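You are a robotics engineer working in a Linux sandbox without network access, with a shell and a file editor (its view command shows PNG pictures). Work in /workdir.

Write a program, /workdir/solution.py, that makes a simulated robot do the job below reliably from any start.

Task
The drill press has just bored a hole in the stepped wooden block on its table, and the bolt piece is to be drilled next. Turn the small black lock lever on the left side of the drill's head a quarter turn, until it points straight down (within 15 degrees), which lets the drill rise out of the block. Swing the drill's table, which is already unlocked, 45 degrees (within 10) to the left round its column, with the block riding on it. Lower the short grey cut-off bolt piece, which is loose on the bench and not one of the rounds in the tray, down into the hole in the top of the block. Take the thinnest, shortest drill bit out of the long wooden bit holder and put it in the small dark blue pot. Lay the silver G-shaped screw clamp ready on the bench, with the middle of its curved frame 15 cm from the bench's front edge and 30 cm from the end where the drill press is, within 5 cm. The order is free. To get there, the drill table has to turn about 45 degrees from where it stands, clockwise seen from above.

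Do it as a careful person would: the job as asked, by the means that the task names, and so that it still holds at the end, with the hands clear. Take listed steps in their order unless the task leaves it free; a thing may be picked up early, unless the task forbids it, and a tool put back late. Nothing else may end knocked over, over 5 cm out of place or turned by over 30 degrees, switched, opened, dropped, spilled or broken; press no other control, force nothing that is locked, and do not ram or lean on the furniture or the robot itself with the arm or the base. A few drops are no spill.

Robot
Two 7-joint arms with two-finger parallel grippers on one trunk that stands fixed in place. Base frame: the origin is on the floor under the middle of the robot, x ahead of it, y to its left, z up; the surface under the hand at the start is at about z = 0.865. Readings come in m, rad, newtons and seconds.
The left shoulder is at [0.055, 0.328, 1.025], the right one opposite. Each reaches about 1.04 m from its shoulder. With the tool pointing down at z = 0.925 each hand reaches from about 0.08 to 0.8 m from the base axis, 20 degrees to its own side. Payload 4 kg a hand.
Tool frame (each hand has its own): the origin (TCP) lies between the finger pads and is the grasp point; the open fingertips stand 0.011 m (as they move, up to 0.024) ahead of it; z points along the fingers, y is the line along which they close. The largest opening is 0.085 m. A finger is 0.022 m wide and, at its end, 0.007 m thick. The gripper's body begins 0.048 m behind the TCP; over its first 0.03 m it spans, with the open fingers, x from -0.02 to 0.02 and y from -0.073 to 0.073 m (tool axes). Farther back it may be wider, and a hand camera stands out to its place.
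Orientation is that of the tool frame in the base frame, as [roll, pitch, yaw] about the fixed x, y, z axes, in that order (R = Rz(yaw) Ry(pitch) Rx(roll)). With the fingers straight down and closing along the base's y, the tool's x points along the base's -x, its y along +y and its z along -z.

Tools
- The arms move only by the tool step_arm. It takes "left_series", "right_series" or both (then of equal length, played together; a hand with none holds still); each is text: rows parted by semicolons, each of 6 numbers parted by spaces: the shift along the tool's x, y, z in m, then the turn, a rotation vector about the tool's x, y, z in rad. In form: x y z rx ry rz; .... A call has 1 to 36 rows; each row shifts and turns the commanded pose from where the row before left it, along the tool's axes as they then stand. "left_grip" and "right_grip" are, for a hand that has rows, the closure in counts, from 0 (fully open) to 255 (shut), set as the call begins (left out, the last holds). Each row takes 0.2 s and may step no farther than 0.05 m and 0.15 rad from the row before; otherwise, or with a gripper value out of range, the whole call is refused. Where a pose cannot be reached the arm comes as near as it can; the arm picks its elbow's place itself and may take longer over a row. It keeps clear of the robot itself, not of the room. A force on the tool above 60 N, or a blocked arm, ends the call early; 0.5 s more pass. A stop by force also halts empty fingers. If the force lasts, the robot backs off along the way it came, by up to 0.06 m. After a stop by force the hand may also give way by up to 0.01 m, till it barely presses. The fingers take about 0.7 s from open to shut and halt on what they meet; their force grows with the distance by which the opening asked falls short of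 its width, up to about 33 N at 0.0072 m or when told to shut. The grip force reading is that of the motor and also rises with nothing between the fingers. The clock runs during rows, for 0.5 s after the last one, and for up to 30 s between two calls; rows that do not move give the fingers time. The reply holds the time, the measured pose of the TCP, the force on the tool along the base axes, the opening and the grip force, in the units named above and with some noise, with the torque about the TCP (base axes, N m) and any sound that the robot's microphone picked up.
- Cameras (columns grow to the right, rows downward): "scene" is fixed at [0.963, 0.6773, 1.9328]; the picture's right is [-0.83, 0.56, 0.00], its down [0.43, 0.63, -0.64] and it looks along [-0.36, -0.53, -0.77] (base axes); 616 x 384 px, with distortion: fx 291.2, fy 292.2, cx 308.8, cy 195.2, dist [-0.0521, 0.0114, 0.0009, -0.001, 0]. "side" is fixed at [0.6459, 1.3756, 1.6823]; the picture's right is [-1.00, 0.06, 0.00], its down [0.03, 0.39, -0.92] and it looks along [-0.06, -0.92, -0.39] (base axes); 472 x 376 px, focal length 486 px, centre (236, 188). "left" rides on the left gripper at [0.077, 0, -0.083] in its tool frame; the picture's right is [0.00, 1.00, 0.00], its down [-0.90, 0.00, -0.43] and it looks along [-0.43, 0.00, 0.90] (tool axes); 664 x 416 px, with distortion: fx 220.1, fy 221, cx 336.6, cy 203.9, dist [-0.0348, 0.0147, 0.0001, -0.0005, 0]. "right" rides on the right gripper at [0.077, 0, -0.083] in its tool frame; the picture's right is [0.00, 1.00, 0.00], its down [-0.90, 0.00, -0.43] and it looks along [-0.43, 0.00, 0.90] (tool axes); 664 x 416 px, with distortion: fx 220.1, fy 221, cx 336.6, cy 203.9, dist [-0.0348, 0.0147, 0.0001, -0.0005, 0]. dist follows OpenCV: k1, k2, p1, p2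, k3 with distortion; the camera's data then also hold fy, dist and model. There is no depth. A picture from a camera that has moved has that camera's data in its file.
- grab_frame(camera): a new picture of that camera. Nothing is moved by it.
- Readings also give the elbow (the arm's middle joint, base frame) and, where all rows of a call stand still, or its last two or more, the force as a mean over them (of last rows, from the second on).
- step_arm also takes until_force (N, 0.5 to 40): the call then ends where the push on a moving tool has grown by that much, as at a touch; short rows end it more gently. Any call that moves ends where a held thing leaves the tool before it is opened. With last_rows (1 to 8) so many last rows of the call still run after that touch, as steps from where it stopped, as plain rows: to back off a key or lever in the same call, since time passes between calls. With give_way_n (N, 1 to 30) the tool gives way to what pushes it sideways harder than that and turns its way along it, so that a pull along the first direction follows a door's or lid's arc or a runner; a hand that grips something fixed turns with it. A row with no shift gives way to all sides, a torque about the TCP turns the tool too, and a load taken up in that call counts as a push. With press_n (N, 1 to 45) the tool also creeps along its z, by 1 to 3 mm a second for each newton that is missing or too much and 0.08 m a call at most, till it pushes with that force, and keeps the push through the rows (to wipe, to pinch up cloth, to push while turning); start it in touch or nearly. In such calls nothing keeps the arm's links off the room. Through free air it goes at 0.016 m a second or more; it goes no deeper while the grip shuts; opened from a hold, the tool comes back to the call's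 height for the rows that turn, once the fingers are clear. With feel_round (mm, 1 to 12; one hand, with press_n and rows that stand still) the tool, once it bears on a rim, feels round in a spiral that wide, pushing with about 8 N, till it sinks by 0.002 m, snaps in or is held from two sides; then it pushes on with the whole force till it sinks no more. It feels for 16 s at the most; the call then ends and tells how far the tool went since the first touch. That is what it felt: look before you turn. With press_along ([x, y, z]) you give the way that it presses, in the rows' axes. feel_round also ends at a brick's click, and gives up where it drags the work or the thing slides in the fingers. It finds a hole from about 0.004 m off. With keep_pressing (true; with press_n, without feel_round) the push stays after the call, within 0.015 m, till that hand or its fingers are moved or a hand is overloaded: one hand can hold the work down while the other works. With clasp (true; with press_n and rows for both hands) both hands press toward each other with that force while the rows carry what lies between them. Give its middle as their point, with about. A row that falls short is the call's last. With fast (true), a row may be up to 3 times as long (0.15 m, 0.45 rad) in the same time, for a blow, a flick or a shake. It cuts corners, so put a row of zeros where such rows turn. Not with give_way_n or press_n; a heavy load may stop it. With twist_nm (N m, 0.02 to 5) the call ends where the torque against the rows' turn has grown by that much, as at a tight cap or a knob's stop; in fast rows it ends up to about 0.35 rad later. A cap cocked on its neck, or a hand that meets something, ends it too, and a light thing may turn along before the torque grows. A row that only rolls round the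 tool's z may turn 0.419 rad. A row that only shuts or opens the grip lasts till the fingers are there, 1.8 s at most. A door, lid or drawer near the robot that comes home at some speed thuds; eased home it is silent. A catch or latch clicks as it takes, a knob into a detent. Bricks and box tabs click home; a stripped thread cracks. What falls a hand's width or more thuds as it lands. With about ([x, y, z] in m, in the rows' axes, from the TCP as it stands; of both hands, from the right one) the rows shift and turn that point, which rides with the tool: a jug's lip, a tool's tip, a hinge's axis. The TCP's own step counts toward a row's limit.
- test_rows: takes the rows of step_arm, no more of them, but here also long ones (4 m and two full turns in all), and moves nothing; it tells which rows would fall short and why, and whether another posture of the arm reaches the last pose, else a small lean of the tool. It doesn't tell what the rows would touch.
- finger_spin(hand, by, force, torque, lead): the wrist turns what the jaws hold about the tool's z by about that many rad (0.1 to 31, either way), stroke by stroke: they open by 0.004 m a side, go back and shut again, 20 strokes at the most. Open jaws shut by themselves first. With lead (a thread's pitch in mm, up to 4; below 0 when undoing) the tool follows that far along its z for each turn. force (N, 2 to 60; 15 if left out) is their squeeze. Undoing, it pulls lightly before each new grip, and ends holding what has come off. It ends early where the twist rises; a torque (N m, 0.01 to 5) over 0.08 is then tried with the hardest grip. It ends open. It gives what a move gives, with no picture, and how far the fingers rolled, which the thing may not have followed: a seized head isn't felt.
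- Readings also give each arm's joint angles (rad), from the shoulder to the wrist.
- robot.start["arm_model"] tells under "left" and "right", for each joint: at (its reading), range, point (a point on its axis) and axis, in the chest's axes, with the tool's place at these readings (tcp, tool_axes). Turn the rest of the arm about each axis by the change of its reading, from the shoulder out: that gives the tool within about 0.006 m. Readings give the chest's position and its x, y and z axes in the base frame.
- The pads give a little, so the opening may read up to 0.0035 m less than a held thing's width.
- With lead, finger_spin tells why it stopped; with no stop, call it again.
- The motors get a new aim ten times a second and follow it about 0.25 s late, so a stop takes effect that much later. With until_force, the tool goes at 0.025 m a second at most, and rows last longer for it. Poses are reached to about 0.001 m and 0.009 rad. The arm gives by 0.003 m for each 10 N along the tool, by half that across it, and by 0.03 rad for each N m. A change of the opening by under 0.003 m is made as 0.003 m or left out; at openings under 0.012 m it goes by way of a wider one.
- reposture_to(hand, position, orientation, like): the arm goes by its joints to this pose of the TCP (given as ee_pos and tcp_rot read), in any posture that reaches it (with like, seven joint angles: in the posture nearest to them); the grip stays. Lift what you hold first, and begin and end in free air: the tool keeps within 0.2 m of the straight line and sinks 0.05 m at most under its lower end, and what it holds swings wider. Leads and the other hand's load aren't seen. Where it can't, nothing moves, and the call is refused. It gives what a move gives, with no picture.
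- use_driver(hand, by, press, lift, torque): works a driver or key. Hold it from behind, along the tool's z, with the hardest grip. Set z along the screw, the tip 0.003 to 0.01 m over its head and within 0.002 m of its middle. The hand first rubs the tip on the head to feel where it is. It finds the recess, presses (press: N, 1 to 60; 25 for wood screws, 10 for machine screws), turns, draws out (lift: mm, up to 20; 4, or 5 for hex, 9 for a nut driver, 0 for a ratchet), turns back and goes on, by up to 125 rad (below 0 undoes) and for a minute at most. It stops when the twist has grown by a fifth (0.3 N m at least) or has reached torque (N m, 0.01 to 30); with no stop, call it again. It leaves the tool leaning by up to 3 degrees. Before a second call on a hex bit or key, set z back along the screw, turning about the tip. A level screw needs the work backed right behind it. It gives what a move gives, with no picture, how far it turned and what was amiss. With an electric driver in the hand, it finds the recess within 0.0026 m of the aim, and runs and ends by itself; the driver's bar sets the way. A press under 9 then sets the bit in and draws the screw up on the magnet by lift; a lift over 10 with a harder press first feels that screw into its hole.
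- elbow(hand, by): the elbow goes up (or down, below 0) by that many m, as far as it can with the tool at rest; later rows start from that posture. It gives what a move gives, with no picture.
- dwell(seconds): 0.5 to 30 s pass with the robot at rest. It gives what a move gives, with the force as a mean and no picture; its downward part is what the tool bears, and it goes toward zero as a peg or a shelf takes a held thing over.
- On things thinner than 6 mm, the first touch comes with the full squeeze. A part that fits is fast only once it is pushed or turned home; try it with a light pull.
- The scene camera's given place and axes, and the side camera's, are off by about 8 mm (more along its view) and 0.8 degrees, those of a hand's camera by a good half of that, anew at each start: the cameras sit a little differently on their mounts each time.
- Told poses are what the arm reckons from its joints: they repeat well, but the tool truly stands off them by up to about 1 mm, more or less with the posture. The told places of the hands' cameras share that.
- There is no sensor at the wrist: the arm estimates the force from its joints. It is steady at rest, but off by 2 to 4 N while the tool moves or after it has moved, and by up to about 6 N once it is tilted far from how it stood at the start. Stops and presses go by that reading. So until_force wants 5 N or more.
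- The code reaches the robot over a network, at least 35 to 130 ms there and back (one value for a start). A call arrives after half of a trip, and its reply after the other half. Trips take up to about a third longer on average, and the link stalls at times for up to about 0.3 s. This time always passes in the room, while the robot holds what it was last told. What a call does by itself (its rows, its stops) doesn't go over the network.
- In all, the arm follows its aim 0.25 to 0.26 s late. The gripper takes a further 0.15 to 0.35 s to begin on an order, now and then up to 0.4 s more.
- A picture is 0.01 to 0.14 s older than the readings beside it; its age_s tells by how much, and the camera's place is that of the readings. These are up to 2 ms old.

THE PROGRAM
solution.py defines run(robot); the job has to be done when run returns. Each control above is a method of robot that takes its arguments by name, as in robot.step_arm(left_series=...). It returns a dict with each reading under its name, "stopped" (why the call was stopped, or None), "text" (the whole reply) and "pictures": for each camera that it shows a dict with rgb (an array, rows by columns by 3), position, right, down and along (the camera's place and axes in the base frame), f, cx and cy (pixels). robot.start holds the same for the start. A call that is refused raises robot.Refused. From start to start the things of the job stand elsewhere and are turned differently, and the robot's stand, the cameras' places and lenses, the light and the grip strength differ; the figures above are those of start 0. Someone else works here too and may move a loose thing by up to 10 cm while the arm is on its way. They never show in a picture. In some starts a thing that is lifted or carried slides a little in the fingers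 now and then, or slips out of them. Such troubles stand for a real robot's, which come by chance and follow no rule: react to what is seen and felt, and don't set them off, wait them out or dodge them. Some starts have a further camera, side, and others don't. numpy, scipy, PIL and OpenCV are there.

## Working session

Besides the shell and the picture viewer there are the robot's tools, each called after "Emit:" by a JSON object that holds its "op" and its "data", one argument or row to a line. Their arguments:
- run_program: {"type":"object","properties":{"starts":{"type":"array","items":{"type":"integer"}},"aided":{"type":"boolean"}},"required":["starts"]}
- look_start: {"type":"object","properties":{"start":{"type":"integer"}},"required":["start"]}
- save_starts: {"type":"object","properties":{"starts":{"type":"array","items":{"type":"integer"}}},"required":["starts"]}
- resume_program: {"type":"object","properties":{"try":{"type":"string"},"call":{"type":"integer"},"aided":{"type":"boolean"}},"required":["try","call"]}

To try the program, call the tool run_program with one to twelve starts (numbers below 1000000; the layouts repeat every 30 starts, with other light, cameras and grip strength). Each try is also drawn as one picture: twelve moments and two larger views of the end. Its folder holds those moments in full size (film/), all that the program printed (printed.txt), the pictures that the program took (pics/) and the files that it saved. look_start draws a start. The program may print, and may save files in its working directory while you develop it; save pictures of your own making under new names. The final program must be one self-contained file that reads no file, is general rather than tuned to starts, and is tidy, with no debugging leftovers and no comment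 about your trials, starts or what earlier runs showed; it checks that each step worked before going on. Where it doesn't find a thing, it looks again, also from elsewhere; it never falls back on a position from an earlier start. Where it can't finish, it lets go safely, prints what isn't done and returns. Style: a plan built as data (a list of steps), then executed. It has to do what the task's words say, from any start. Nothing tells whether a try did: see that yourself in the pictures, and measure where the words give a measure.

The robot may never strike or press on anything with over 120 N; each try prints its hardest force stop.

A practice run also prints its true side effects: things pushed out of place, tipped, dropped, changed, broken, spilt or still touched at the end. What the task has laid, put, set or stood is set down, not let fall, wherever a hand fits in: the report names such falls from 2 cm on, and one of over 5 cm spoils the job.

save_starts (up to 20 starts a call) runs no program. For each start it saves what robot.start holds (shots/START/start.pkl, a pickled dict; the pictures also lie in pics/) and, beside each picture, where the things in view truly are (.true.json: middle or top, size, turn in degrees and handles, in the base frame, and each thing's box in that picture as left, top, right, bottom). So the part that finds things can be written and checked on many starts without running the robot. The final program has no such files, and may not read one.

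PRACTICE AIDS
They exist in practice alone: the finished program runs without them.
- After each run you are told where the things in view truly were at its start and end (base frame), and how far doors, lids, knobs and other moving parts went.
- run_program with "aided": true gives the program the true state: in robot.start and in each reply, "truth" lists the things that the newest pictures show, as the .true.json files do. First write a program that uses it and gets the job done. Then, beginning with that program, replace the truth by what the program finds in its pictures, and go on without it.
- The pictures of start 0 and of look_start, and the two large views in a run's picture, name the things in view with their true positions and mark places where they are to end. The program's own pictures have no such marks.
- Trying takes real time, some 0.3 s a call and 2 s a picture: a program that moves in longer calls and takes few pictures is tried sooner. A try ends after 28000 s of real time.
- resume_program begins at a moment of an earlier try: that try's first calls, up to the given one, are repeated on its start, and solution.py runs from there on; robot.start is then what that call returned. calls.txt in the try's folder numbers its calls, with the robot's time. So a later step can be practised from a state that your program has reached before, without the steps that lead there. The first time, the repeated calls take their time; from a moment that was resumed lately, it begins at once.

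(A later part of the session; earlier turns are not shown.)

Emit:
{"op": "run_program", "data": {
  "starts": [24,0,11,14],
  "aided": true
}}

```text
start 24: the program ran to its end; ended at 469 s after 272 calls; force stops 0; side effects: none; picture: runs/061_start24/film.png
truly, at the start (base frame, m): quill lock lever middle [0.61, -0.203, 1.272], turned to 90.0 degrees (shut 0.0, open 90.0); drill table middle [0.676, -0.247, 0.978], turned to 0.0 degrees (shut 0.0, open 60.0); cut-off bolt piece middle [0.295, -0.006, 0.878], turned -34.0 degrees; holding block bore top [0.652, -0.261, 1.009], turned -90.0 degrees; 3 mm drill bit middle [0.91, 0.486, 0.903], turned 30.0 degrees; dip pot middle [0.822, 0.094, 0.89], turned -25.0 degrees; rusty screw clamp middle [0.569, 0.093, 0.877], turned -80.0 degrees; workbench top [0.65, 0.59, 0.865], turned -90.0 degrees; start button middle [0.589, -0.247, 1.289], slid to -0.0 (shut 0.0, open 0.004); chuck sleeve middle [0.652, -0.261, 1.155], turned to 0.0 degrees (shut -290.0, open 700.0); speed dial middle [0.582, -0.267, 1.319], turned to -0.0 degrees (shut 0.0, open 220.0); 9.5 mm drill bit middle [0.652, -0.261, 1.089], turned -90.0 degrees; chuck collar middle [0.652, -0.261, 1.179], turned to -0.0 degrees (shut 0.0, open 360.0); vice screw middle [0.57, 0.419, 0.908], turned to -0.0 degrees (shut -4200.0, open 3540.0); quill middle [0.652, -0.261, 1.256], slid to -0.0 (shut -0.036, open 0.014); split holding block middle [0.652, -0.255, 1.01], turned -90.0 degrees
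truly, at the end (base frame, m): quill lock lever middle [0.61, -0.203, 1.272], turned to 90.0 degrees (shut 0.0, open 90.0); drill table middle [0.676, -0.247, 0.978], turned to 0.0 degrees (shut 0.0, open 60.0); cut-off bolt piece middle [0.295, -0.006, 0.878], turned -34.0 degrees; holding block bore top [0.652, -0.261, 1.009], turned -90.0 degrees; 3 mm drill bit middle [0.834, 0.088, 0.897], turned -160.0 degrees; dip pot middle [0.822, 0.094, 0.89], turned -25.0 degrees; rusty screw clamp middle [0.569, 0.093, 0.877], turned -80.0 degrees; workbench top [0.65, 0.59, 0.865], turned -90.0 degrees; steel round middle [0.69, 0.073, 0.874], turned 25.0 degrees; steel round middle [0.719, 0.059, 0.874], turned -15.0 degrees; 12 mm drill bit middle [0.91, 0.214, 0.948], turned 30.0 degrees; brass round middle [0.713, 0.028, 0.874], turned 70.0 degrees; 10 mm drill bit middle [0.91, 0.248, 0.939], turned -50.0 degrees; stock tray middle [0.71, 0.02, 0.873], turned -90.0 degrees; centre punch middle [0.76, 0.3, 0.869], turned 0.0 degrees; brass round middle [0.736, -0.001, 0.874], turned -8.0 degrees
truly, parts that move: quill lock lever turns from 0 (shut) to 90 (open) degrees: 90 at the start, 90 to 90 on the way, 90 at the end; drill table turns from 0 (shut) to 60 (open) degrees: 0 at the start, 0 to 0 on the way, 0 at the end; start button slides from 0 (shut) to 4 (open) mm: -0 at the start, -0 to -0 on the way, -0 at the end; chuck sleeve turns from -290 (shut) to 700 (open) degrees: 0 at the start, 0 to 0 on the way, 0 at the end; speed dial turns from 0 (shut) to 220 (open) degrees: -0 at the start, -0 to -0 on the way, -0 at the end; chuck collar turns from 0 (shut) to 360 (open) degrees: -0 at the start, -0 to -0 on the way, -0 at the end; vice screw turns from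 -4200 (shut) to 3540 (open) degrees: -0 at the start, -0 to -0 on the way, -0 at the end; quill slides from -36 (shut) to 14 (open) mm: -0 at the start, -0 to -0 on the way, -0 at the end
put the bit in the pot: the bit slipped out of the fingers
put the bit in the pot: the bit slipped out of the fingers
put the bit in the pot: the bit slipped out of the fingers
put the bit in the pot: the bit slipped out of the fingers
put the bit in the pot: the bit slipped out of the fingers
undone []

start 0: the program ran to its end; ended at 279 s after 161 calls; force stops 0; side effects: none; picture: runs/061_start0/film.png
truly, at the start (base frame, m): quill lock lever middle [0.61, -0.253, 1.272], turned to 90.0 degrees (shut 0.0, open 90.0); drill table middle [0.676, -0.297, 0.978], turned to 0.0 degrees (shut 0.0, open 60.0); cut-off bolt piece middle [0.656, -0.183, 0.878], turned -9.0 degrees; holding block bore top [0.652, -0.311, 1.009], turned -90.0 degrees; 3 mm drill bit middle [0.91, 0.436, 0.903], turned 30.0 degrees; dip pot middle [0.851, 0.048, 0.89], turned 48.0 degrees; rusty screw clamp middle [0.547, 0.077, 0.877], turned -91.0 degrees; workbench top [0.65, 0.54, 0.865], turned -90.0 degrees; chuck sleeve middle [0.652, -0.311, 1.155], turned to 0.0 degrees (shut -290.0, open 700.0); 9.5 mm drill bit middle [0.652, -0.311, 1.089], turned -90.0 degrees; chuck collar middle [0.652, -0.311, 1.179], turned to -0.0 degrees (shut 0.0, open 360.0); vice screw middle [0.57, 0.369, 0.908], turned to -0.0 degrees (shut -4200.0, open 3540.0); quill middle [0.652, -0.311, 1.256], slid to -0.0 (shut -0.036, open 0.014); split holding block middle [0.652, -0.305, 1.01], turned -90.0 degrees; vice jaw middle [0.57, 0.46, 0.897], slid to -0.0 (shut -0.035, open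 0.03); drill vice middle [0.57, 0.447, 0.893], turned -90.0 degrees
truly, at the end (base frame, m): quill lock lever middle [0.61, -0.253, 1.272], turned to 90.0 degrees (shut 0.0, open 90.0); drill table middle [0.676, -0.297, 0.978], turned to 0.0 degrees (shut 0.0, open 60.0); cut-off bolt piece middle [0.656, -0.183, 0.878], turned -9.0 degrees; holding block bore top [0.652, -0.311, 1.009], turned -90.0 degrees; 3 mm drill bit middle [0.864, 0.04, 0.898], turned -79.0 degrees; dip pot middle [0.851, 0.048, 0.89], turned 48.0 degrees; rusty screw clamp middle [0.547, 0.077, 0.877], turned -91.0 degrees; workbench top [0.65, 0.54, 0.865], turned -90.0 degrees; 12 mm drill bit middle [0.916, 0.165, 0.948], turned 32.0 degrees; 10 mm drill bit middle [0.915, 0.198, 0.939], turned -51.0 degrees; steel round middle [0.719, 0.009, 0.874], turned -15.0 degrees; steel round middle [0.69, 0.023, 0.874], turned 25.0 degrees; centre punch middle [0.76, 0.25, 0.869], turned 0.0 degrees; brass round middle [0.713, -0.022, 0.874], turned 70.0 degrees; stock tray middle [0.71, -0.03, 0.873], turned -90.0 degrees; 8 mm drill bit middle [0.915, 0.266, 0.931], turned -129.0 degrees
truly, parts that move: quill lock lever turns from 0 (shut) to 90 (open) degrees: 90 at the start, 90 to 90 on the way, 90 at the end; drill table turns from 0 (shut) to 60 (open) degrees: 0 at the start, 0 to 0 on the way, 0 at the end; chuck sleeve turns from -290 (shut) to 700 (open) degrees: 0 at the start, 0 to 0 on the way, 0 at the end; chuck collar turns from 0 (shut) to 360 (open) degrees: -0 at the start, -0 to -0 on the way, -0 at the end; vice screw turns from -4200 (shut) to 3540 (open) degrees: -0 at the start, -0 to -0 on the way, -0 at the end; quill slides from -36 (shut) to 14 (open)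 mm: -0 at the start, -0 to -0 on the way, -0 at the end; vice jaw slides from -35 (shut) to 30 (open) mm: -0 at the start, -0 to -0 on the way, -0 at the end; clamp pad slides from -34 (shut) to 58 (open) mm: 0 at the start, 0 to 0 on the way, 0 at the end
put the bit in the pot: the bit slipped out of the fingers
put the bit in the pot: the bit did not come between the fingers
undone []

start 11: the program ran to its end; ended at 331 s after 191 calls; force stops 0; side effects: none; picture: runs/061_start11/film.png
truly, at the start (base frame, m): quill lock lever middle [0.66, -0.353, 1.272], turned to 90.0 degrees (shut 0.0, open 90.0); drill table middle [0.726, -0.397, 0.978], turned to 0.0 degrees (shut 0.0, open 60.0); cut-off bolt piece middle [0.593, -0.157, 0.878], turned -41.0 degrees; holding block bore top [0.702, -0.411, 1.009], turned -90.0 degrees; 3 mm drill bit middle [0.96, 0.336, 0.903], turned 30.0 degrees; dip pot middle [0.866, -0.015, 0.89], turned -172.0 degrees; rusty screw clamp middle [0.602, 0.045, 0.877], turned -90.0 degrees; workbench top [0.7, 0.44, 0.865], turned -90.0 degrees; start button middle [0.639, -0.397, 1.289], slid to -0.0 (shut 0.0, open 0.004); stop button middle [0.642, -0.435, 1.289], slid to -0.0 (shut 0.0, open 0.004); speed dial middle [0.632, -0.417, 1.319], turned to -0.0 degrees (shut 0.0, open 220.0); vice screw middle [0.62, 0.269, 0.908], turned to -0.0 degrees (shut -4200.0, open 3540.0); chuck sleeve middle [0.702, -0.411, 1.155], turned to 0.0 degrees (shut -290.0, open 700.0); 9.5 mm drill bit middle [0.702, -0.411, 1.089], turned -90.0 degrees; vice jaw middle [0.62, 0.36, 0.897], slid to -0.0 (shut -0.035, open 0.03); chuck collar middle [0.702, -0.411, 1.179], turned to -0.0 degrees (shut 0.0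, open 360.0)
truly, at the end (base frame, m): quill lock lever middle [0.66, -0.353, 1.272], turned to 90.0 degrees (shut 0.0, open 90.0); drill table middle [0.726, -0.397, 0.978], turned to 0.0 degrees (shut 0.0, open 60.0); cut-off bolt piece middle [0.593, -0.157, 0.878], turned -41.0 degrees; holding block bore top [0.702, -0.411, 1.009], turned -90.0 degrees; 3 mm drill bit middle [0.872, -0.021, 0.895], turned -44.0 degrees; dip pot middle [0.866, -0.015, 0.89], turned -172.0 degrees; rusty screw clamp middle [0.602, 0.045, 0.877], turned -90.0 degrees; workbench top [0.7, 0.44, 0.865], turned -90.0 degrees; steel round middle [0.74, -0.077, 0.874], turned 25.0 degrees; steel round middle [0.769, -0.091, 0.874], turned -15.0 degrees; brass round middle [0.763, -0.122, 0.874], turned 70.0 degrees; stock tray middle [0.76, -0.13, 0.873], turned -90.0 degrees; brass round middle [0.786, -0.151, 0.874], turned -8.0 degrees; aluminium round middle [0.733, -0.177, 0.874], turned 12.0 degrees; aluminium round middle [0.779, -0.184, 0.874], turned 100.0 degrees; 12 mm drill bit middle [0.96, 0.064, 0.948], turned 30.0 degrees
truly, parts that move: quill lock lever turns from 0 (shut) to 90 (open) degrees: 90 at the start, 90 to 90 on the way, 90 at the end; drill table turns from 0 (shut) to 60 (open) degrees: 0 at the start, 0 to 0 on the way, 0 at the end; start button slides from 0 (shut) to 4 (open) mm: -0 at the start, -0 to -0 on the way, -0 at the end; stop button slides from 0 (shut) to 4 (open) mm: -0 at the start, -0 to -0 on the way, -0 at the end; speed dial turns from 0 (shut) to 220 (open) degrees: -0 at the start, -0 to -0 on the way, -0 at the end; vice screw turns from -4200 (shut) to 3540 (open) degrees: -0 at the start, -0 to -0 on the way, -0 at the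 end; chuck sleeve turns from -290 (shut) to 700 (open) degrees: 0 at the start, 0 to 0 on the way, 0 at the end; vice jaw slides from -35 (shut) to 30 (open) mm: -0 at the start, -0 to -0 on the way, -0 at the end
put the bit in the pot: the bit slipped out of the fingers
put the bit in the pot: the bit did not come between the fingers
put the bit in the pot: the bit slipped out of the fingers
undone []

start 14: the program ran to its end; ended at 794 s after 428 calls; force stops 0; side effects: none; picture: runs/061_start14/film.png
truly, at the start (base frame, m): quill lock lever middle [0.61, -0.303, 1.272], turned to 90.0 degrees (shut 0.0, open 90.0); drill table middle [0.676, -0.347, 0.978], turned to 0.0 degrees (shut 0.0, open 60.0); cut-off bolt piece middle [0.348, -0.095, 0.878], turned -74.0 degrees; holding block bore top [0.652, -0.361, 1.009], turned -90.0 degrees; 3 mm drill bit middle [0.91, 0.386, 0.903], turned 30.0 degrees; dip pot middle [0.814, 0.14, 0.89], turned 25.0 degrees; rusty screw clamp middle [0.544, 0.097, 0.877], turned -86.0 degrees; workbench top [0.65, 0.49, 0.865], turned -90.0 degrees; start button middle [0.589, -0.347, 1.289], slid to -0.0 (shut 0.0, open 0.004); chuck sleeve middle [0.652, -0.361, 1.155], turned to 0.0 degrees (shut -290.0, open 700.0); 9.5 mm drill bit middle [0.652, -0.361, 1.089], turned -90.0 degrees; chuck collar middle [0.652, -0.361, 1.179], turned to -0.0 degrees (shut 0.0, open 360.0); speed dial middle [0.582, -0.367, 1.319], turned to -0.0 degrees (shut 0.0, open 220.0); vice screw middle [0.57, 0.319, 0.908], turned to -0.0 degrees (shut -4200.0, open 3540.0); split holding block middle [0.652, -0.355, 1.01], turned -90.0 degrees; quill middle [0.652, -0.361, 1.256], slid to -0.0 (shut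 -0.036, open 0.014)
truly, at the end (base frame, m): quill lock lever middle [0.61, -0.303, 1.272], turned to 90.0 degrees (shut 0.0, open 90.0); drill table middle [0.676, -0.347, 0.978], turned to 0.0 degrees (shut 0.0, open 60.0); holding block bore top [0.652, -0.361, 1.009], turned -90.0 degrees; dip pot middle [0.814, 0.14, 0.89], turned 25.0 degrees; rusty screw clamp middle [0.544, 0.097, 0.877], turned -86.0 degrees; workbench top [0.65, 0.49, 0.865], turned -90.0 degrees; pine offcut middle [0.55, 0.64, 0.875], turned -78.0 degrees; pine packer middle [0.64, 0.63, 0.881], turned -98.0 degrees; vice jaw middle [0.57, 0.41, 0.897], slid to -0.0 (shut -0.035, open 0.03); drill vice middle [0.57, 0.397, 0.893], turned -90.0 degrees; pine strip middle [0.72, 0.65, 0.871], turned -86.0 degrees; hammer middle [0.59, 0.86, 0.881], turned 0.0 degrees; middle bench drawer middle [0.401, 0.42, 0.743], slid to 0.0 (shut 0.0, open 0.34); speed dial middle [0.582, -0.367, 1.319], turned to -0.0 degrees (shut 0.0, open 220.0); start button middle [0.589, -0.347, 1.289], slid to -0.0 (shut 0.0, open 0.004); vice screw middle [0.57, 0.319, 0.908], turned to -0.0 degrees (shut -4200.0, open 3540.0)
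truly, parts that move: quill lock lever turns from 0 (shut) to 90 (open) degrees: 90 at the start, 90 to 90 on the way, 90 at the end; drill table turns from 0 (shut) to 60 (open) degrees: 0 at the start, 0 to 0 on the way, 0 at the end; start button slides from 0 (shut) to 4 (open) mm: -0 at the start, -0 to -0 on the way, -0 at the end; chuck sleeve turns from -290 (shut) to 700 (open) degrees: 0 at the start, 0 to 0 on the way, 0 at the end; chuck collar turns from 0 (shut) to 360 (open) degrees: -0 at the start, -0 to -0 on the way, -0 at the end; speed dial turns from 0 (shut) to 220 (open) degrees: -0 at the start, -0 to -0 on the way, -0 at the end; vice screw turns from -4200 (shut) to 3540 (open) degrees: -0 at the start, -0 to -0 on the way, -0 at the end; quill slides from -36 (shut) to 14 (open) mm: -0 at the start, -0 to -0 on the way, -0 at the end
put the bit in the pot: the bit slipped out of the fingers
put the bit in the pot: the bit is not to be seen
put the bit in the pot: the bit is not to be seen
put the bit in the pot: the bit is not to be seen
undone ['put the bit in the pot']
```

```bash
cd /workdir && cat drops.json; echo; for s in 24 0 11 14; do echo "=== $s"; grep -E "DROP|MOVED|TROUBLE|note bit|best_hold|reach l [0-9]{2} ways|HELD" runs/061_start$s/log.txt | cut -c1-190 | sed -n 1,70p; done
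```

```text
[]
=== 24
[0 0s] DROPS {'bit': [['holder', -0.06, -0.12, 0.003, 65]], 'only': ['find', 'put']}
[29 49s]   reach l 24 ways az 50 p 70 cost 0.0 q [-0.4  0.1  0.4  1.4  0.   1.3 -0.1] cpu0.1
[41 64s]   note bit [0.9113 0.4858 0.873 ] -0.2  err [ 1.3 -0.2] true [0.91  0.486 0.903] yaw 30.0 tilt 180 cpu0.0
[59 124s]   note bit [0.9104 0.4851 0.873 ] -0.3  err [ 0.4 -0.9] true [0.91  0.486 0.903] yaw 30.0 tilt 180 cpu0.0
[59 124s]   best_hold bit ('left', 42, 0) cpu2.2
[62 135s]   reach l 30 ways az -24 p 42 cost 0.0 q [-0.3  1.   0.5  0.9  1.9 -1.  -1.8] cpu0.4
[64 136s]   note bit [0.9097 0.4852 0.873 ] -0.3  err [-0.3 -0.8] true [0.91  0.486 0.903] yaw 30.0 tilt 180 cpu0.0
[67 143s]   note bit [0.9096 0.4856 0.873 ] -0.3  err [-0.4 -0.4] true [0.91  0.486 0.903] yaw 30.0 tilt 180 cpu0.0
[69 148s]   HELD bit [-22.   0.  33.] vs foot [-1. -0. 31.] tilt 179 yaw 30.0 w 0.0029 T 
[69 148s] DROPPING bit holder [0.8498 0.3653 0.868 ] [65]
[70 152s]   HELD bit [-23.  -0.  33.] vs foot [ 5. 12. 27.] tilt 155 yaw 20.0 w 0.0029 T 
[71 153s]   HELD bit [-22.  -0.  33.] vs foot [ 6. 11. 27.] tilt 155 yaw 20.0 w 0.0029 T 
[72 156s]   HELD bit [-22.   0.  33.] vs foot [ 5. 12. 28.] tilt 155 yaw 21.0 w 0.0029 T 
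[73 158s]   HELD bit [-24.  -4.  35.] vs foot [ 7. 14. 23.] tilt 150 yaw 20.0 w 0.0160 T 
[74 159s]   HELD bit [-53. -18.  95.] vs foot [ 24. -11. -37.] tilt 90 yaw 12.0 w 0.0160 T 
[75 161s]   HELD bit [-51. -18.  95.] vs foot [ 25. -11. -37.] tilt 90 yaw 12.0 w 0.0000 T 
[75 161s] TROUBLE the bit slipped out of the fingers
[75 161s]   note bit [0.8175 0.4014 0.865 ] -0.3 FALLEN err [-25.5  11.4] true [0.843 0.39  0.866] yaw 12.0 tilt 90 cpu0.0
[95 191s]   note bit [0.8426 0.3892 0.865 ] 102.8 FALLEN err [-0.4 -0.8] true [0.843 0.39  0.866] yaw 12.0 tilt 90 cpu0.0
[95 191s]   best_hold bit ('left', -36, 0) cpu1.7
[98 199s]   reach l 90 ways az -57 p 54 cost 1.3 q [-0.5  1.3 -1.2  0.3  0.6  1.5  1.2] cpu0.4
[100 200s]   note bit [0.8413 0.3891 0.865 ] 102.4 FALLEN err [-1.7 -0.9] true [0.843 0.39  0.866] yaw 12.0 tilt 90 cpu0.0
[103 206s]   note bit [0.8413 0.388  0.865 ] 103.1 FALLEN err [-1.7 -2. ] true [0.843 0.39  0.866] yaw 12.0 tilt 90 cpu0.0
[106 211s]   HELD bit [-9.  0. 23.] vs foot [ 15. -24.   0.] tilt 90 yaw 33.0 w 0.0029 T 
[107 213s]   HELD bit [-50.  -7.  52.] vs foot [ 15.  -7. -47.] tilt 90 yaw 33.0 w 0.0000 T 
[107 213s] TROUBLE the bit slipped out of the fingers
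[107 213s]   note bit [0.8235 0.3962 0.865 ] 103.1 FALLEN err [-14.5   7.2] true [0.838 0.389 0.866] yaw 33.0 tilt 90 cpu0.0
[126 240s]   note bit [0.838  0.3886 0.865 ] 122.3 FALLEN err [ 0.  -0.4] true [0.838 0.389 0.866] yaw 33.0 tilt 90 cpu0.0
[126 240s]   best_hold bit ('left', -36, 0) cpu1.6
[129 248s]   reach l 90 ways az -58 p 54 cost 0.0 q [-0.5  1.3 -1.4  0.3  0.7  1.5  1.1] cpu0.4
[131 249s]   note bit [0.8366 0.3886 0.865 ] 122.0 FALLEN err [-1.4 -0.4] true [0.838 0.389 0.866] yaw 33.0 tilt 90 cpu0.0
[134 255s]   note bit [0.8375 0.3871 0.865 ] 122.8 FALLEN err [-0.5 -1.9] true [0.838 0.389 0.866] yaw 33.0 tilt 90 cpu0.0
[137 260s]   HELD bit [-11.  -0.  22.] vs foot [ 16. -25.  -0.] tilt 90 yaw 29.0 w 0.0029 T 
[138 264s]   HELD bit [-10.   0.  22.] vs foot [ 15. -25.   0.] tilt 90 yaw 29.0 w 0.0029 T 
[139 266s]   HELD bit [-97.  -5. 107.] vs foot [  15.   -9. -119.] tilt 90 yaw -148.0 w 0.0000 T 
[139 266s] TROUBLE the bit slipped out of the fingers
[139 266s]   note bit [0.8002 0.3852 0.865 ] 122.8 FALLEN err [-14.8   9.2] true [0.815 0.376 0.866] yaw -148.0 tilt 90 cpu0.0
[158 290s]   note bit [0.8156 0.3753 0.865 ] 121.6 FALLEN err [ 0.6 -1.7] true [0.815 0.377 0.866] yaw -148.0 tilt 90 cpu0.0
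[158 290s]   best_hold bit ('left', -36, 0) cpu1.4
[161 299s]   reach l 90 ways az -58 p 54 cost 0.0 q [-0.6  1.3 -1.4  0.6  0.7  1.4  1.1] cpu0.3
[163 300s]   note bit [0.8136 0.3767 0.865 ] 121.8 FALLEN err [-1.4 -0.3] true [0.815 0.377 0.866] yaw -148.0 tilt 90 cpu0.0
[166 305s]   note bit [0.8143 0.3753 0.865 ] 122.1 FALLEN err [-0.7 -1.7] true [0.815 0.377 0.866] yaw -148.0 tilt 90 cpu0.0
[169 311s]   HELD bit [-10.  -0.  23.] vs foot [ 16. -26.  -1.] tilt 90 yaw -147.0 w 0.0029 T 
[170 317s]   HELD bit [-74.  -4.  60.] vs foot [ 20.  -5. -65.] tilt 90 yaw -142.0 w 0.0000 T 
[170 317s] TROUBLE the bit slipped out of the fingers
[170 317s]   note bit [0.7942 0.2535 0.865 ] 122.1 FALLEN err [-19.8   5.5] true [0.814 0.248 0.866] yaw -142.0 tilt 90 cpu0.0
[189 343s]   note bit [0.8142 0.2472 0.865 ] 127.1 FALLEN err [ 0.2 -0.8] true [0.814 0.248 0.866] yaw -142.0 tilt 90 cpu0.0
[189 343s]   best_hold bit ('left', -36, 0) cpu1.5
[192 349s]   reach l 90 ways az -53 p 54 cost 0.0 q [-0.5  1.1 -1.2  1.   0.6  1.   0.7] cpu0.3
[194 350s]   note bit [0.8124 0.2478 0.865 ] 127.8 FALLEN err [-1.6 -0.2] true [0.814 0.248 0.866] yaw -142.0 tilt 90 cpu0.0
[197 356s]   note bit [0.812  0.2479 0.865 ] 127.4 FALLEN err [-2.  -0.1] true [0.814 0.248 0.866] yaw -142.0 tilt 90 cpu0.0
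[200 361s]   HELD bit [-11.  -0.  23.] vs foot [ 19. -24.  -0.] tilt 90 yaw -142.0 w 0.0029 T 
[201 368s]   HELD bit [-99. -49.  67.] vs foot [ 50.  35. -82.] tilt 90 yaw -133.0 w 0.0000 T 
[201 368s] TROUBLE the bit slipped out of the fingers
[201 368s]   note bit [0.7954 0.1131 0.865 ] 127.4 FALLEN err [-49.6 -34.9] true [0.845 0.148 0.866] yaw -133.0 tilt 90 cpu0.0
[244 424s]   note bit [0.8447 0.1481 0.865 ] 138.3 FALLEN err [-0.3  0.1] true [0.845 0.148 0.866] yaw -133.0 tilt 90 cpu0.0
[244 424s]   best_hold bit ('left', -36, 0) cpu2.0
[247 433s]   reach l 90 ways az -52 p 54 cost 0.7 q [-0.3  1.1 -0.9  0.8  0.4  0.9  0.7] cpu0.3
[249 434s]   note bit [0.845 0.147 0.865] 138.0 FALLEN err [ 0. -1.] true [0.845 0.148 0.866] yaw -133.0 tilt 90 cpu0.0
[252 439s]   note bit [0.8445 0.1474 0.865 ] 137.6 FALLEN err [-0.5 -0.6] true [0.845 0.148 0.866] yaw -133.0 tilt 90 cpu0.0
[255 445s]   HELD bit [-10.   0.  22.] vs foot [ 19. -24.   0.] tilt 90 yaw -138.0 w 0.0029 T 
[256 451s]   HELD bit [-10.  -1.  22.] vs foot [25. -7. 17.] tilt 123 yaw -138.0 w 0.0029 T 
[257 452s]   HELD bit [-10.  -1.  23.] vs foot [25. -7. 17.] tilt 124 yaw -138.0 w 0.0029 T 
[258 454s]   HELD bit [-11.  -0.  23.] vs foot [25. -7. 17.] tilt 123 yaw -138.0 w 0.0029 T 
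[259 456s]   HELD bit [-10.  -0.  23.] vs foot [25. -8. 17.] tilt 124 yaw -139.0 w 0.0029 T 
[260 457s]   HELD bit [-11.  -0.  23.] vs foot [25. -8. 17.] tilt 124 yaw -139.0 w 0.0029 T 
[261 457s]   HELD bit [-11.  -0.  23.] vs foot [25. -8. 17.] tilt 124 yaw -139.0 w 0.0029 T 
[262 458s]   MOVED bit [0.838 0.089 0.919] -> [0.834 0.088 0.897] tilt 155 yaw -160.0
[263 460s]   note bit [0.8217 0.0929 0.865 ] 0.0 FALLEN err [-12.3   4.9] true [0.834 0.088 0.897] yaw -160.0 tilt 155 cpu0.0
=== 0
[0 0s] DROPS {'bit': [['holder', -0.06, -0.15, 0.003, 290]], 'only': ['find', 'put']}
[29 44s]   reach l 24 ways az 50 p 70 cost 0.0 q [ 0.1  0.1  0.9  1.5 -0.   1.3 -0. ] cpu0.1
[41 61s]   note bit [0.9117 0.4372 0.873 ] -0.4  err [1.7 1.2] true [0.91  0.436 0.903] yaw 30.0 tilt 180 cpu0.0
[59 121s]   note bit [0.9101 0.4361 0.873 ] -0.1  err [0.1 0.1] true [0.91  0.436 0.903] yaw 30.0 tilt 180 cpu0.0
[59 121s]   best_hold bit ('left', 42, 0) cpu2.4
[62 131s]   reach l 30 ways az -36 p 42 cost 0.0 q [-0.3  1.1  0.4  0.7  2.  -1.2 -1.7] cpu0.4
[64 132s]   note bit [0.9098 0.4367 0.873 ] -0.1  err [-0.2  0.7] true [0.91  0.436 0.903] yaw 30.0 tilt 180 cpu0.0
[67 140s]   note bit [0.9099 0.4359 0.873 ] -0.1  err [-0.1 -0.1] true [0.91  0.436 0.903] yaw 30.0 tilt 180 cpu0.0
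[69 145s]   HELD bit [-22.  -0.  33.] vs foot [ 1. -0. 31.] tilt 179 yaw 19.0 w 0.0028 T 
[69 145s] DROPPING bit holder [0.8499 0.2862 0.868 ] [290]
[70 147s]   HELD bit [-22.   0.  33.] vs foot [ 1. -1. 31.] tilt 179 yaw 19.0 w 0.0028 T 
[71 150s]   HELD bit [-23.   0.  34.] vs foot [  5. -13.  27.] tilt 157 yaw 22.0 w 0.0028 T 
[72 151s]   HELD bit [-23.   1.  35.] vs foot [  5. -13.  26.] tilt 157 yaw 22.0 w 0.0028 T 
[73 153s]   HELD bit [-22.   0.  34.] vs foot [  6. -13.  27.] tilt 156 yaw 22.0 w 0.0028 T 
[74 155s]   HELD bit [-20.  18.  63.] vs foot [ 13. -30.  -1.] tilt 90 yaw -154.0 w 0.0161 T 
[75 156s]   HELD bit [-20.  18. 122.] vs foot [ 44. -33. -52.] tilt 90 yaw -154.0 w 0.0161 T 
[76 158s]   HELD bit [-20.  18. 122.] vs foot [ 44. -33. -52.] tilt 90 yaw -154.0 w 0.0000 T 
[76 158s] TROUBLE the bit slipped out of the fingers
[76 158s]   note bit [0.8177 0.2892 0.865 ] -0.1 FALLEN err [-44.3  33.2] true [0.862 0.256 0.866] yaw -154.0 tilt 90 cpu0.0
[103 192s]   note bit [0.862  0.2563 0.865 ] 116.1 FALLEN err [0.  0.3] true [0.862 0.256 0.866] yaw -154.0 tilt 90 cpu0.0
[103 192s]   best_hold bit ('left', -36, 0) cpu1.7
[106 200s]   reach l 90 ways az -14 p 54 cost 3.3 q [-0.3  0.9 -0.8  1.2  0.8  0.6 -0.3] cpu0.3
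[108 201s]   note bit [0.862  0.2557 0.865 ] 116.1 FALLEN err [ 0.  -0.3] true [0.862 0.256 0.866] yaw -154.0 tilt 90 cpu0.0
[111 206s]   note bit [0.8629 0.2536 0.865 ] 116.8 FALLEN err [ 0.9 -2.4] true [0.862 0.256 0.866] yaw -154.0 tilt 90 cpu0.0
[113 210s]   MOVED bit [0.862 0.256 0.866] -> [0.856 0.254 0.866] tilt 90 yaw 57.0
[114 211s]   MOVED bit [0.856 0.254 0.866] -> [0.853 0.249 0.866] tilt 90 yaw -123.0
[115 212s] TROUBLE the bit did not come between the fingers
[133 235s]   note bit [0.8509 0.2501 0.865 ] 147.5 FALLEN err [-2.1  1.1] true [0.853 0.249 0.866] yaw -123.0 tilt 90 cpu0.0
[133 235s]   best_hold bit ('left', -44, 0) cpu1.6
[136 242s]   reach l 90 ways az -32 p 46 cost 0.0 q [-0.6  1.  -1.   1.3  0.7  0.5  0.2] cpu0.3
[138 243s]   note bit [0.8521 0.2494 0.865 ] 147.6 FALLEN err [-0.9  0.4] true [0.853 0.249 0.866] yaw -123.0 tilt 90 cpu0.0
[141 248s]   note bit [0.8517 0.2495 0.865 ] 147.8 FALLEN err [-1.3  0.5] true [0.853 0.249 0.866] yaw -123.0 tilt 90 cpu0.0
[144 254s]   HELD bit [-10.  -0.  22.] vs foot [ 25. -16.   0.] tilt 90 yaw -123.0 w 0.0028 T 
[145 262s]   HELD bit [-10.  -0.  23.] vs foot [26. -9. 14.] tilt 118 yaw -103.0 w 0.0028 T 
[146 263s]   HELD bit [-10.  -0.  22.] vs foot [25. -9. 15.] tilt 118 yaw -104.0 w 0.0028 T 
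[147 265s]   HELD bit [-10.  -0.  23.] vs foot [25. -9. 15.] tilt 119 yaw -103.0 w 0.0028 T 
[148 266s]   HELD bit [-10.   0.  23.] vs foot [26. -9. 14.] tilt 119 yaw -103.0 w 0.0028 T 
[149 267s]   HELD bit [-10.   0.  23.] vs foot [26. -9. 15.] tilt 119 yaw -103.0 w 0.0028 T 
[150 267s]   HELD bit [-10.   0.  23.] vs foot [26. -9. 15.] tilt 119 yaw -103.0 w 0.0028 T 
[151 268s]   MOVED bit [0.867 0.043 0.919] -> [0.864 0.04  0.898] tilt 160 yaw -79.0
[152 270s]   note bit [0.8509 0.0485 0.865 ] 0.0 FALLEN err [-13.1   8.5] true [0.864 0.04  0.898] yaw -79.0 tilt 160 cpu0.0
=== 11
[0 0s] DROPS {'bit': [['holder', -0.046, -0.1, 0.003, 90]], 'only': ['find', 'put']}
[27 40s]   reach l 24 ways az 50 p 70 cost 0.0 q [-0.3  0.1  0.5  1.5  0.   1.3 -0.1] cpu0.1
[39 55s]   note bit [0.961  0.3365 0.873 ] -0.3  err [1.  0.5] true [0.96  0.336 0.903] yaw 30.0 tilt 180 cpu0.0
[56 107s]   note bit [0.9589 0.3352 0.873 ] -0.2  err [-1.1 -0.8] true [0.96  0.336 0.903] yaw 30.0 tilt 180 cpu0.0
[56 107s]   best_hold bit ('left', 42, 0) cpu2.1
[61 127s]   reach l 30 ways az -24 p 42 cost 0.0 q [-0.2  0.9 -0.1  0.9 -0.5  0.7  0.9] cpu0.3
[63 128s]   note bit [0.9593 0.3349 0.873 ] -0.2  err [-0.7 -1.1] true [0.96  0.336 0.903] yaw 30.0 tilt 180 cpu0.0
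[66 135s]   note bit [0.9592 0.3354 0.873 ] -0.2  err [-0.8 -0.6] true [0.96  0.336 0.903] yaw 30.0 tilt 180 cpu0.0
[68 139s]   HELD bit [-22.   0.  34.] vs foot [ 0. -0. 31.] tilt 179 yaw 30.0 w 0.0028 T 
[68 139s] DROPPING bit holder [0.9126 0.2354 0.868 ] [90]
[69 143s]   HELD bit [-22.  -1.  34.] vs foot [ 0. 14. 28.] tilt 155 yaw 62.0 w 0.0028 T 
[70 144s]   HELD bit [-22.  -0.  34.] vs foot [ 0. 13. 27.] tilt 156 yaw 62.0 w 0.0028 T 
[71 146s]   HELD bit [-22.  -0.  34.] vs foot [ 1. 13. 27.] tilt 156 yaw 62.0 w 0.0028 T 
[72 148s]   HELD bit [-22.  -5.  35.] vs foot [ 1. 17. 25.] tilt 150 yaw 62.0 w 0.0161 T 
[73 149s]   HELD bit [-37. -28. 106.] vs foot [ 38.  20. -41.] tilt 90 yaw 11.0 w 0.0161 T 
[74 151s]   HELD bit [-37. -28. 106.] vs foot [ 38.  20. -41.] tilt 90 yaw 11.0 w 0.0000 T 
[74 151s] TROUBLE the bit slipped out of the fingers
[74 151s]   note bit [0.8686 0.2442 0.865 ] -0.2 FALLEN err [-38.4 -19.8] true [0.907 0.264 0.866] yaw 11.0 tilt 90 cpu0.0
[101 189s]   note bit [0.9066 0.2634 0.865 ] 101.5 FALLEN err [-0.4 -0.6] true [0.907 0.264 0.866] yaw 11.0 tilt 90 cpu0.0
[101 189s]   best_hold bit ('left', -36, 0) cpu1.6
[104 197s]   reach l 90 ways az -29 p 54 cost 3.3 q [-0.4  1.1 -1.1  0.8  0.8  0.9  0.2] cpu0.3
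[106 198s]   note bit [0.9067 0.2616 0.865 ] 101.6 FALLEN err [-0.3 -2.4] true [0.907 0.264 0.866] yaw 11.0 tilt 90 cpu0.0
[109 205s]   note bit [0.9067 0.2598 0.865 ] 102.8 FALLEN err [-0.3 -4.2] true [0.907 0.264 0.866] yaw 11.0 tilt 90 cpu0.0
[111 209s]   MOVED bit [0.907 0.264 0.866] -> [0.897 0.249 0.866] tilt 90 yaw 79.0
[112 210s]   MOVED bit [0.897 0.249 0.866] -> [0.895 0.239 0.866] tilt 90 yaw -103.0
[113 212s] TROUBLE the bit did not come between the fingers
[130 232s]   note bit [0.8946 0.2375 0.865 ] 166.9 FALLEN err [-0.4 -0.5] true [0.895 0.238 0.866] yaw 77.0 tilt 90 cpu0.0
[130 232s]   best_hold bit ('left', -36, 0) cpu1.5
[133 238s]   reach l 90 ways az -13 p 54 cost 0.0 q [-0.3  1.  -0.8  1.   0.9  0.7 -0.3] cpu0.4
[135 240s]   note bit [0.8937 0.2375 0.865 ] 167.0 FALLEN err [-1.3 -0.5] true [0.895 0.238 0.866] yaw 77.0 tilt 90 cpu0.0
[138 245s]   note bit [0.8923 0.2379 0.865 ] 167.0 FALLEN err [-2.7 -0.1] true [0.895 0.238 0.866] yaw 77.0 tilt 90 cpu0.0
[141 250s]   HELD bit [-29.   0.  47.] vs foot [ 31.  -8. -31.] tilt 90 yaw 77.0 w 0.0000 T 
[141 250s] TROUBLE the bit slipped out of the fingers
[141 250s]   note bit [0.8633 0.2446 0.865 ] 167.0 FALLEN err [-30.7   7.6] true [0.894 0.237 0.866] yaw 77.0 tilt 90 cpu0.0
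[160 273s]   note bit [0.8955 0.2369 0.865 ] 167.2 FALLEN err [ 1.5 -0.1] true [0.894 0.237 0.866] yaw 77.0 tilt 90 cpu0.0
[160 273s]   best_hold bit ('left', -36, 0) cpu1.6
[163 281s]   reach l 90 ways az -13 p 54 cost 0.0 q [ 0.5  1.   1.   1.1  1.9 -0.9 -2.4] cpu0.4
[165 282s]   note bit [0.8929 0.2372 0.865 ] 167.2 FALLEN err [-1.1  0.2] true [0.894 0.237 0.866] yaw 77.0 tilt 90 cpu0.0
[168 287s]   note bit [0.8923 0.2368 0.865 ] 167.1 FALLEN err [-1.7 -0.2] true [0.894 0.237 0.866] yaw 77.0 tilt 90 cpu0.0
[171 292s]   HELD bit [-11.  -0.  23.] vs foot [31. -7. -0.] tilt 90 yaw 77.0 w 0.0028 T 
[172 301s]   HELD bit [-11.   0.  23.] vs foot [ 21. -18.  15.] tilt 60 yaw -6.0 w 0.0028 T 
[173 302s]   HELD bit [-11.   0.  23.] vs foot [ 18. -19.  18.] tilt 55 yaw -13.0 w 0.0028 T 
[174 303s]   HELD bit [-10.   0.  23.] vs foot [ 18. -19.  18.] tilt 56 yaw -13.0 w 0.0028 T 
[175 305s]   HELD bit [-10.   1.  23.] vs foot [ 19. -19.  18.] tilt 56 yaw -12.0 w 0.0028 T 
[176 307s]   HELD bit [-11.   0.  23.] vs foot [ 19. -19.  17.] tilt 56 yaw -12.0 w 0.0028 T 
[177 308s]   HELD bit [-11.  -0.  23.] vs foot [ 19. -19.  17.] tilt 56 yaw -12.0 w 0.0028 T 
[178 308s]   HELD bit [-11.  -0.  23.] vs foot [ 19. -19.  17.] tilt 56 yaw -12.0 w 0.0028 T 
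[179 309s]   MOVED bit [ 0.877 -0.028  0.919] -> [ 0.872 -0.021  0.895] tilt 32 yaw -44.0
[180 311s]   note bit [ 0.865  -0.0162  0.865 ] 0.0 FALLEN err [-7.   4.8] true [ 0.872 -0.021  0.895] yaw -44.0 tilt 32 cpu0.0
[182 318s]   reach l 24 ways az 50 p 45 cost 0.0 q [ 0.2 -0.4  0.8  1.9  0.6  0.8 -0.5] cpu0.1
=== 14
[0 0s] DROPS {'bit': [['holder', -0.052, -0.22, 0.003, 270]], 'only': ['find', 'put']}
[29 49s]   reach l 24 ways az 50 p 70 cost 0.0 q [-0.4  0.1  0.4  1.4  0.   1.3 -0.1] cpu0.1
[41 64s]   note bit [0.9099 0.3877 0.873 ] -0.0  err [-0.1  1.7] true [0.91  0.386 0.903] yaw 30.0 tilt 180 cpu0.0
[59 122s]   note bit [0.9097 0.3868 0.873 ] -0.1  err [-0.3  0.8] true [0.91  0.386 0.903] yaw 30.0 tilt 180 cpu0.0
[59 122s]   best_hold bit ('left', 42, 0) cpu2.4
[65 141s]   reach l 30 ways az -36 p 42 cost 0.0 q [-0.6  1.1 -1.   0.8  0.3  0.9  0.9] cpu2.8
[67 142s]   note bit [0.9088 0.3862 0.873 ] -0.1  err [-1.2  0.2] true [0.91  0.386 0.903] yaw 30.0 tilt 180 cpu0.0
[70 149s]   note bit [0.9087 0.3868 0.873 ] -0.1  err [-1.3  0.8] true [0.91  0.386 0.903] yaw 30.0 tilt 180 cpu0.0
[72 155s]   HELD bit [-21.  -1.  35.] vs foot [ 2.  0. 31.] tilt 180 yaw 29.0 w 0.0029 T 
[72 155s] DROPPING bit holder [0.8575 0.1668 0.868 ] [270]
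[73 159s]   HELD bit [-21.  -1.  35.] vs foot [ 2. -0. 30.] tilt 180 yaw 29.0 w 0.0029 T 
[74 163s]   HELD bit [-23.   0.  38.] vs foot [  3. -11.  25.] tilt 154 yaw 84.0 w 0.0029 T 
[75 164s]   HELD bit [-23.   0.  38.] vs foot [  2. -11.  25.] tilt 154 yaw 84.0 w 0.0029 T 
[76 166s]   HELD bit [-24.  -0.  38.] vs foot [  2. -10.  25.] tilt 154 yaw 84.0 w 0.0029 T 
[77 167s]   HELD bit [-52.  16.  36.] vs foot [-11. -22.  -3.] tilt 90 yaw 156.0 w 0.0160 T 
[78 169s]   HELD bit [-51.  16.  97.] vs foot [ 31.   8. -32.] tilt 90 yaw 156.0 w 0.0160 T 
[79 171s]   HELD bit [-51.  16.  97.] vs foot [ 31.   8. -32.] tilt 90 yaw 156.0 w 0.0000 T 
[79 171s] TROUBLE the bit slipped out of the fingers
[79 171s]   note bit [0.8157 0.1357 0.865 ] -0.1 FALLEN err [-31.3  -8.3] true [0.847 0.144 0.866] yaw 156.0 tilt 90 cpu0.0
[176 341s]   reach l 24 ways az 50 p 45 cost 0.0 q [-0.2  0.   0.6  1.7  0.1  0.6 -0.2] cpu0.1
[192 369s] TROUBLE the bit is not to be seen
[237 443s]   reach l 24 ways az 20 p 45 cost 0.0 q [ 0.5  0.4  2.2  1.9  2.  -1.4 -1.7] cpu1.0
[312 585s] TROUBLE the bit is not to be seen
[358 660s]   reach l 24 ways az 20 p 45 cost 0.0 q [-0.2 -0.2  0.8  1.9  2.7 -0.8 -2.3] cpu0.4
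[409 765s]   reach l 24 ways az 50 p 45 cost 0.0 q [ 0.4 -0.3  0.8  1.9  0.8  0.8 -0.8] cpu0.1
[428 794s] TROUBLE the bit is not to be seen
```

```bash
cd /workdir && cat exp9.py; for r in 052 053 054 056 057 058; do for d in runs/${r}_*; do echo "== $d"; cut -c1-170 $d/printed.txt | head -40; done; done
```

```text
import dev
from dev import *
def run(robot,moves):
    patch(robot); job=Job(robot); arm=job.cell.arms['left']
    for p,az,pitch,pace in moves:
        arm.glide((np.array(p,float),aim(az,pitch)),pace=pace,contact=True)
        t=next((t for t in job.cell.call('grab_frame',camera='left')['truth'] if t['name']=='3 mm drill bit'),None)
        print(p,az,pitch,pace,'w',arm.opening,'q',arm.q.round(1),t and (((np.array(t['centre'])-arm.place)@arm.axes*1000).round(1),t['tilt'],t['yaw']))
        if arm.opening<0.002: break
== runs/052_start14
60 0.031 skew 20 twice 0 z -0.9 -0.7 w 0.0029 0.0029 0 the bit slipped out of the fingers
46 0.03 skew 0 twice 0 z -0.7 -0.7 w 0.0029 0.0029 0 the bit slipped out of the fingers
90 0.064 skew 0 twice 0 z -0.5 2.2 w 0.0 0.0 0 
90 0.064 skew 20 twice 0 z -0.4 1.9 w 0.0 0.0 0 
90 0.064 skew 40 twice 0 z 2.4 2.5 w 0.0 0.0 0 
97 0.057 skew 0 twice 0 z -0.5 1.9 w 0.0 0.0 0 
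112 0.052 skew 0 twice 0 z 11.6 11.9 w 0.0177 0.008 0 the bit slipped out of the fingers
120 0.054 skew 0 twice 0 z -0.5 -0.3 w 0.0029 0.0 0 
120 0.054 skew 20 twice 0 z -0.6 -0.3 w 0.0029 0.0 0 
60 0.031 skew 0 twice 0 z 0.1 0.4 w 0.0029 0.0 0 
60 0.031 skew 20 twice 0 z 0.0 0.2 w 0.0029 0.0029 0 the bit slipped out of the fingers
46 0.03 skew 20 twice 0 z 0.1 0.3 w 0.0029 0.0029 0.0029 [0. 0. 1.]
75 0.032 skew 0 twice 0 z -0.3 2.0 w 0.0 0.0 0 
112 0.052 skew 20 twice 1 z -0.5 -0.3 w 0.0029 0.0 0 
120 0.054 skew 20 twice 1 z -0.3 -0.1 w 0.0029 0.0 0 
90 0.064 skew 0 twice 0 z -0.2 0.2 w 0.0029 0.0029 0 the bit slipped out of the fingers
== runs/053_start0
{'name': '3 mm drill bit', 'centre': [0.387, 0.184, 0.866], 'size': [0.003, 0.003, 0.061], 'yaw': 62.0, 'tilt': 90, 'foot_top_z': [0.864, 0.869]} [7, 149.0]
== runs/054_start0
end 90 press 6 ask 0 | z 1.0 3.3 F 0 3 w 0.0605 ff 32.9 | held 23 w 0.0605 UP
end 60 press 6 ask 0 | z 0.7 7.3 F 2 15 w 0.0 ff 24.2 | held 0 w 0.0 down
end 46 press 6 ask 0 | z 0.8 6.0 F 1 12 w 0.0 ff 26.0 | held 0 w 0.0 down
end 46 press 6 ask 0.0595 | z 0.7 2.3 F 1 4 w 0.0605 ff 0.7 | held 0 w 0.0598 down
end 60 press 3 ask 0 | z 0.7 7.3 F 0 11 w 0.0 ff 23.9 | held 0 w 0.0 down
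side 46 press 6 ask 0 | z 0.4 0.4 F 1 0 w 0.0028 ff 29.0 | held 22 w 0.0028 UP
side 46 press 6 ask 0.002 | z 0.3 0.3 F 1 0 w 0.0028 ff 29.4 | held 22 w 0.0028 UP
side 46 press 6 ask 0.001 | z 0.6 0.6 F 3 2 w 0.0028 ff 29.4 | held 22 w 0.0028 UP
side 60 press 6 ask 0.002 | z 0.5 0.5 F 1 0 w 0.0028 ff 28.7 | held 22 w 0.0028 UP
side 46 press 15 ask 0.002 | z 0.3 0.4 F 2 2 w 0.0028 ff 29.4 | held 22 w 0.0028 UP
side 90 press 20 ask 0 | z 0.7 0.6 F 2 0 w 0.0 ff 26.5 | held 0 w 0.0 down
side 90 press 20 ask 0.002 | z 0.6 1.7 F 1 0 w 0.0 ff 0.1 | held 0 w 0.0021 down
side 90 press 35 ask 0.002 | z 0.8 0.8 F 2 -0 w 0.0028 ff 28.8 | held 20 w 0.0021 down
side 75 press 20 ask 0.002 | z 0.5 2.9 F 1 -0 w 0.0021 ff 0.1 | held 0 w 0.0021 down
[0.362 0.114 0.865] -65.0
== runs/056_start8
dwell 4 0 0 w 0.0029 f 27.6 (array([-12.2,   0.3,  22.7]), 90, 20.0)
slow (0, -0.06, 0.01) (0, 0, 0) 0.008 w 0.0029 f 28.1 (array([-12.3,   0.4,  22. ]), 90, 20.0)
slow (0, 0.06, 0.02) (0, 0, 0) 0.008 w 0.0029 f 27.7 (array([-12.7,   0.4,  22.9]), 90, 20.0)
slowturn (0, 0, 0) (0, 20, 0) 0.008 w 0.0029 f 28.2 (array([-12.3,   0.4,  22.4]), 70, 22.0)
slowturn (0, 0, 0) (0, -20, 0) 0.008 w 0.0029 f 28.3 (array([-12.2,  -0.3,  23.1]), 90, 21.0)
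slowturn (0, 0, 0) (20, 0, 0) 0.008 w 0.0 f 25.5 None
== runs/057_start8
fast (0, -0.1, 0.01) (0, 0, 0) 0.035 w 0.0 f 25.4 None
== runs/058_start8
(0.8, 0.04, 0.97) -45 17 0.006 w 0.0029 q [ 0.4  0.9  0.4  1.5  0.9 -1.  -0.8] (array([-13.3,   0.7,  22.9]), 51, 39.0)
(0.8, 0.42, 0.94) -62 56 0.006 w 0.0 q [-0.2  1.2  0.7  0.5  1.9 -1.6 -1.6] (array([-31.4,   6.7,  68.4]), 90, 23.0)
```

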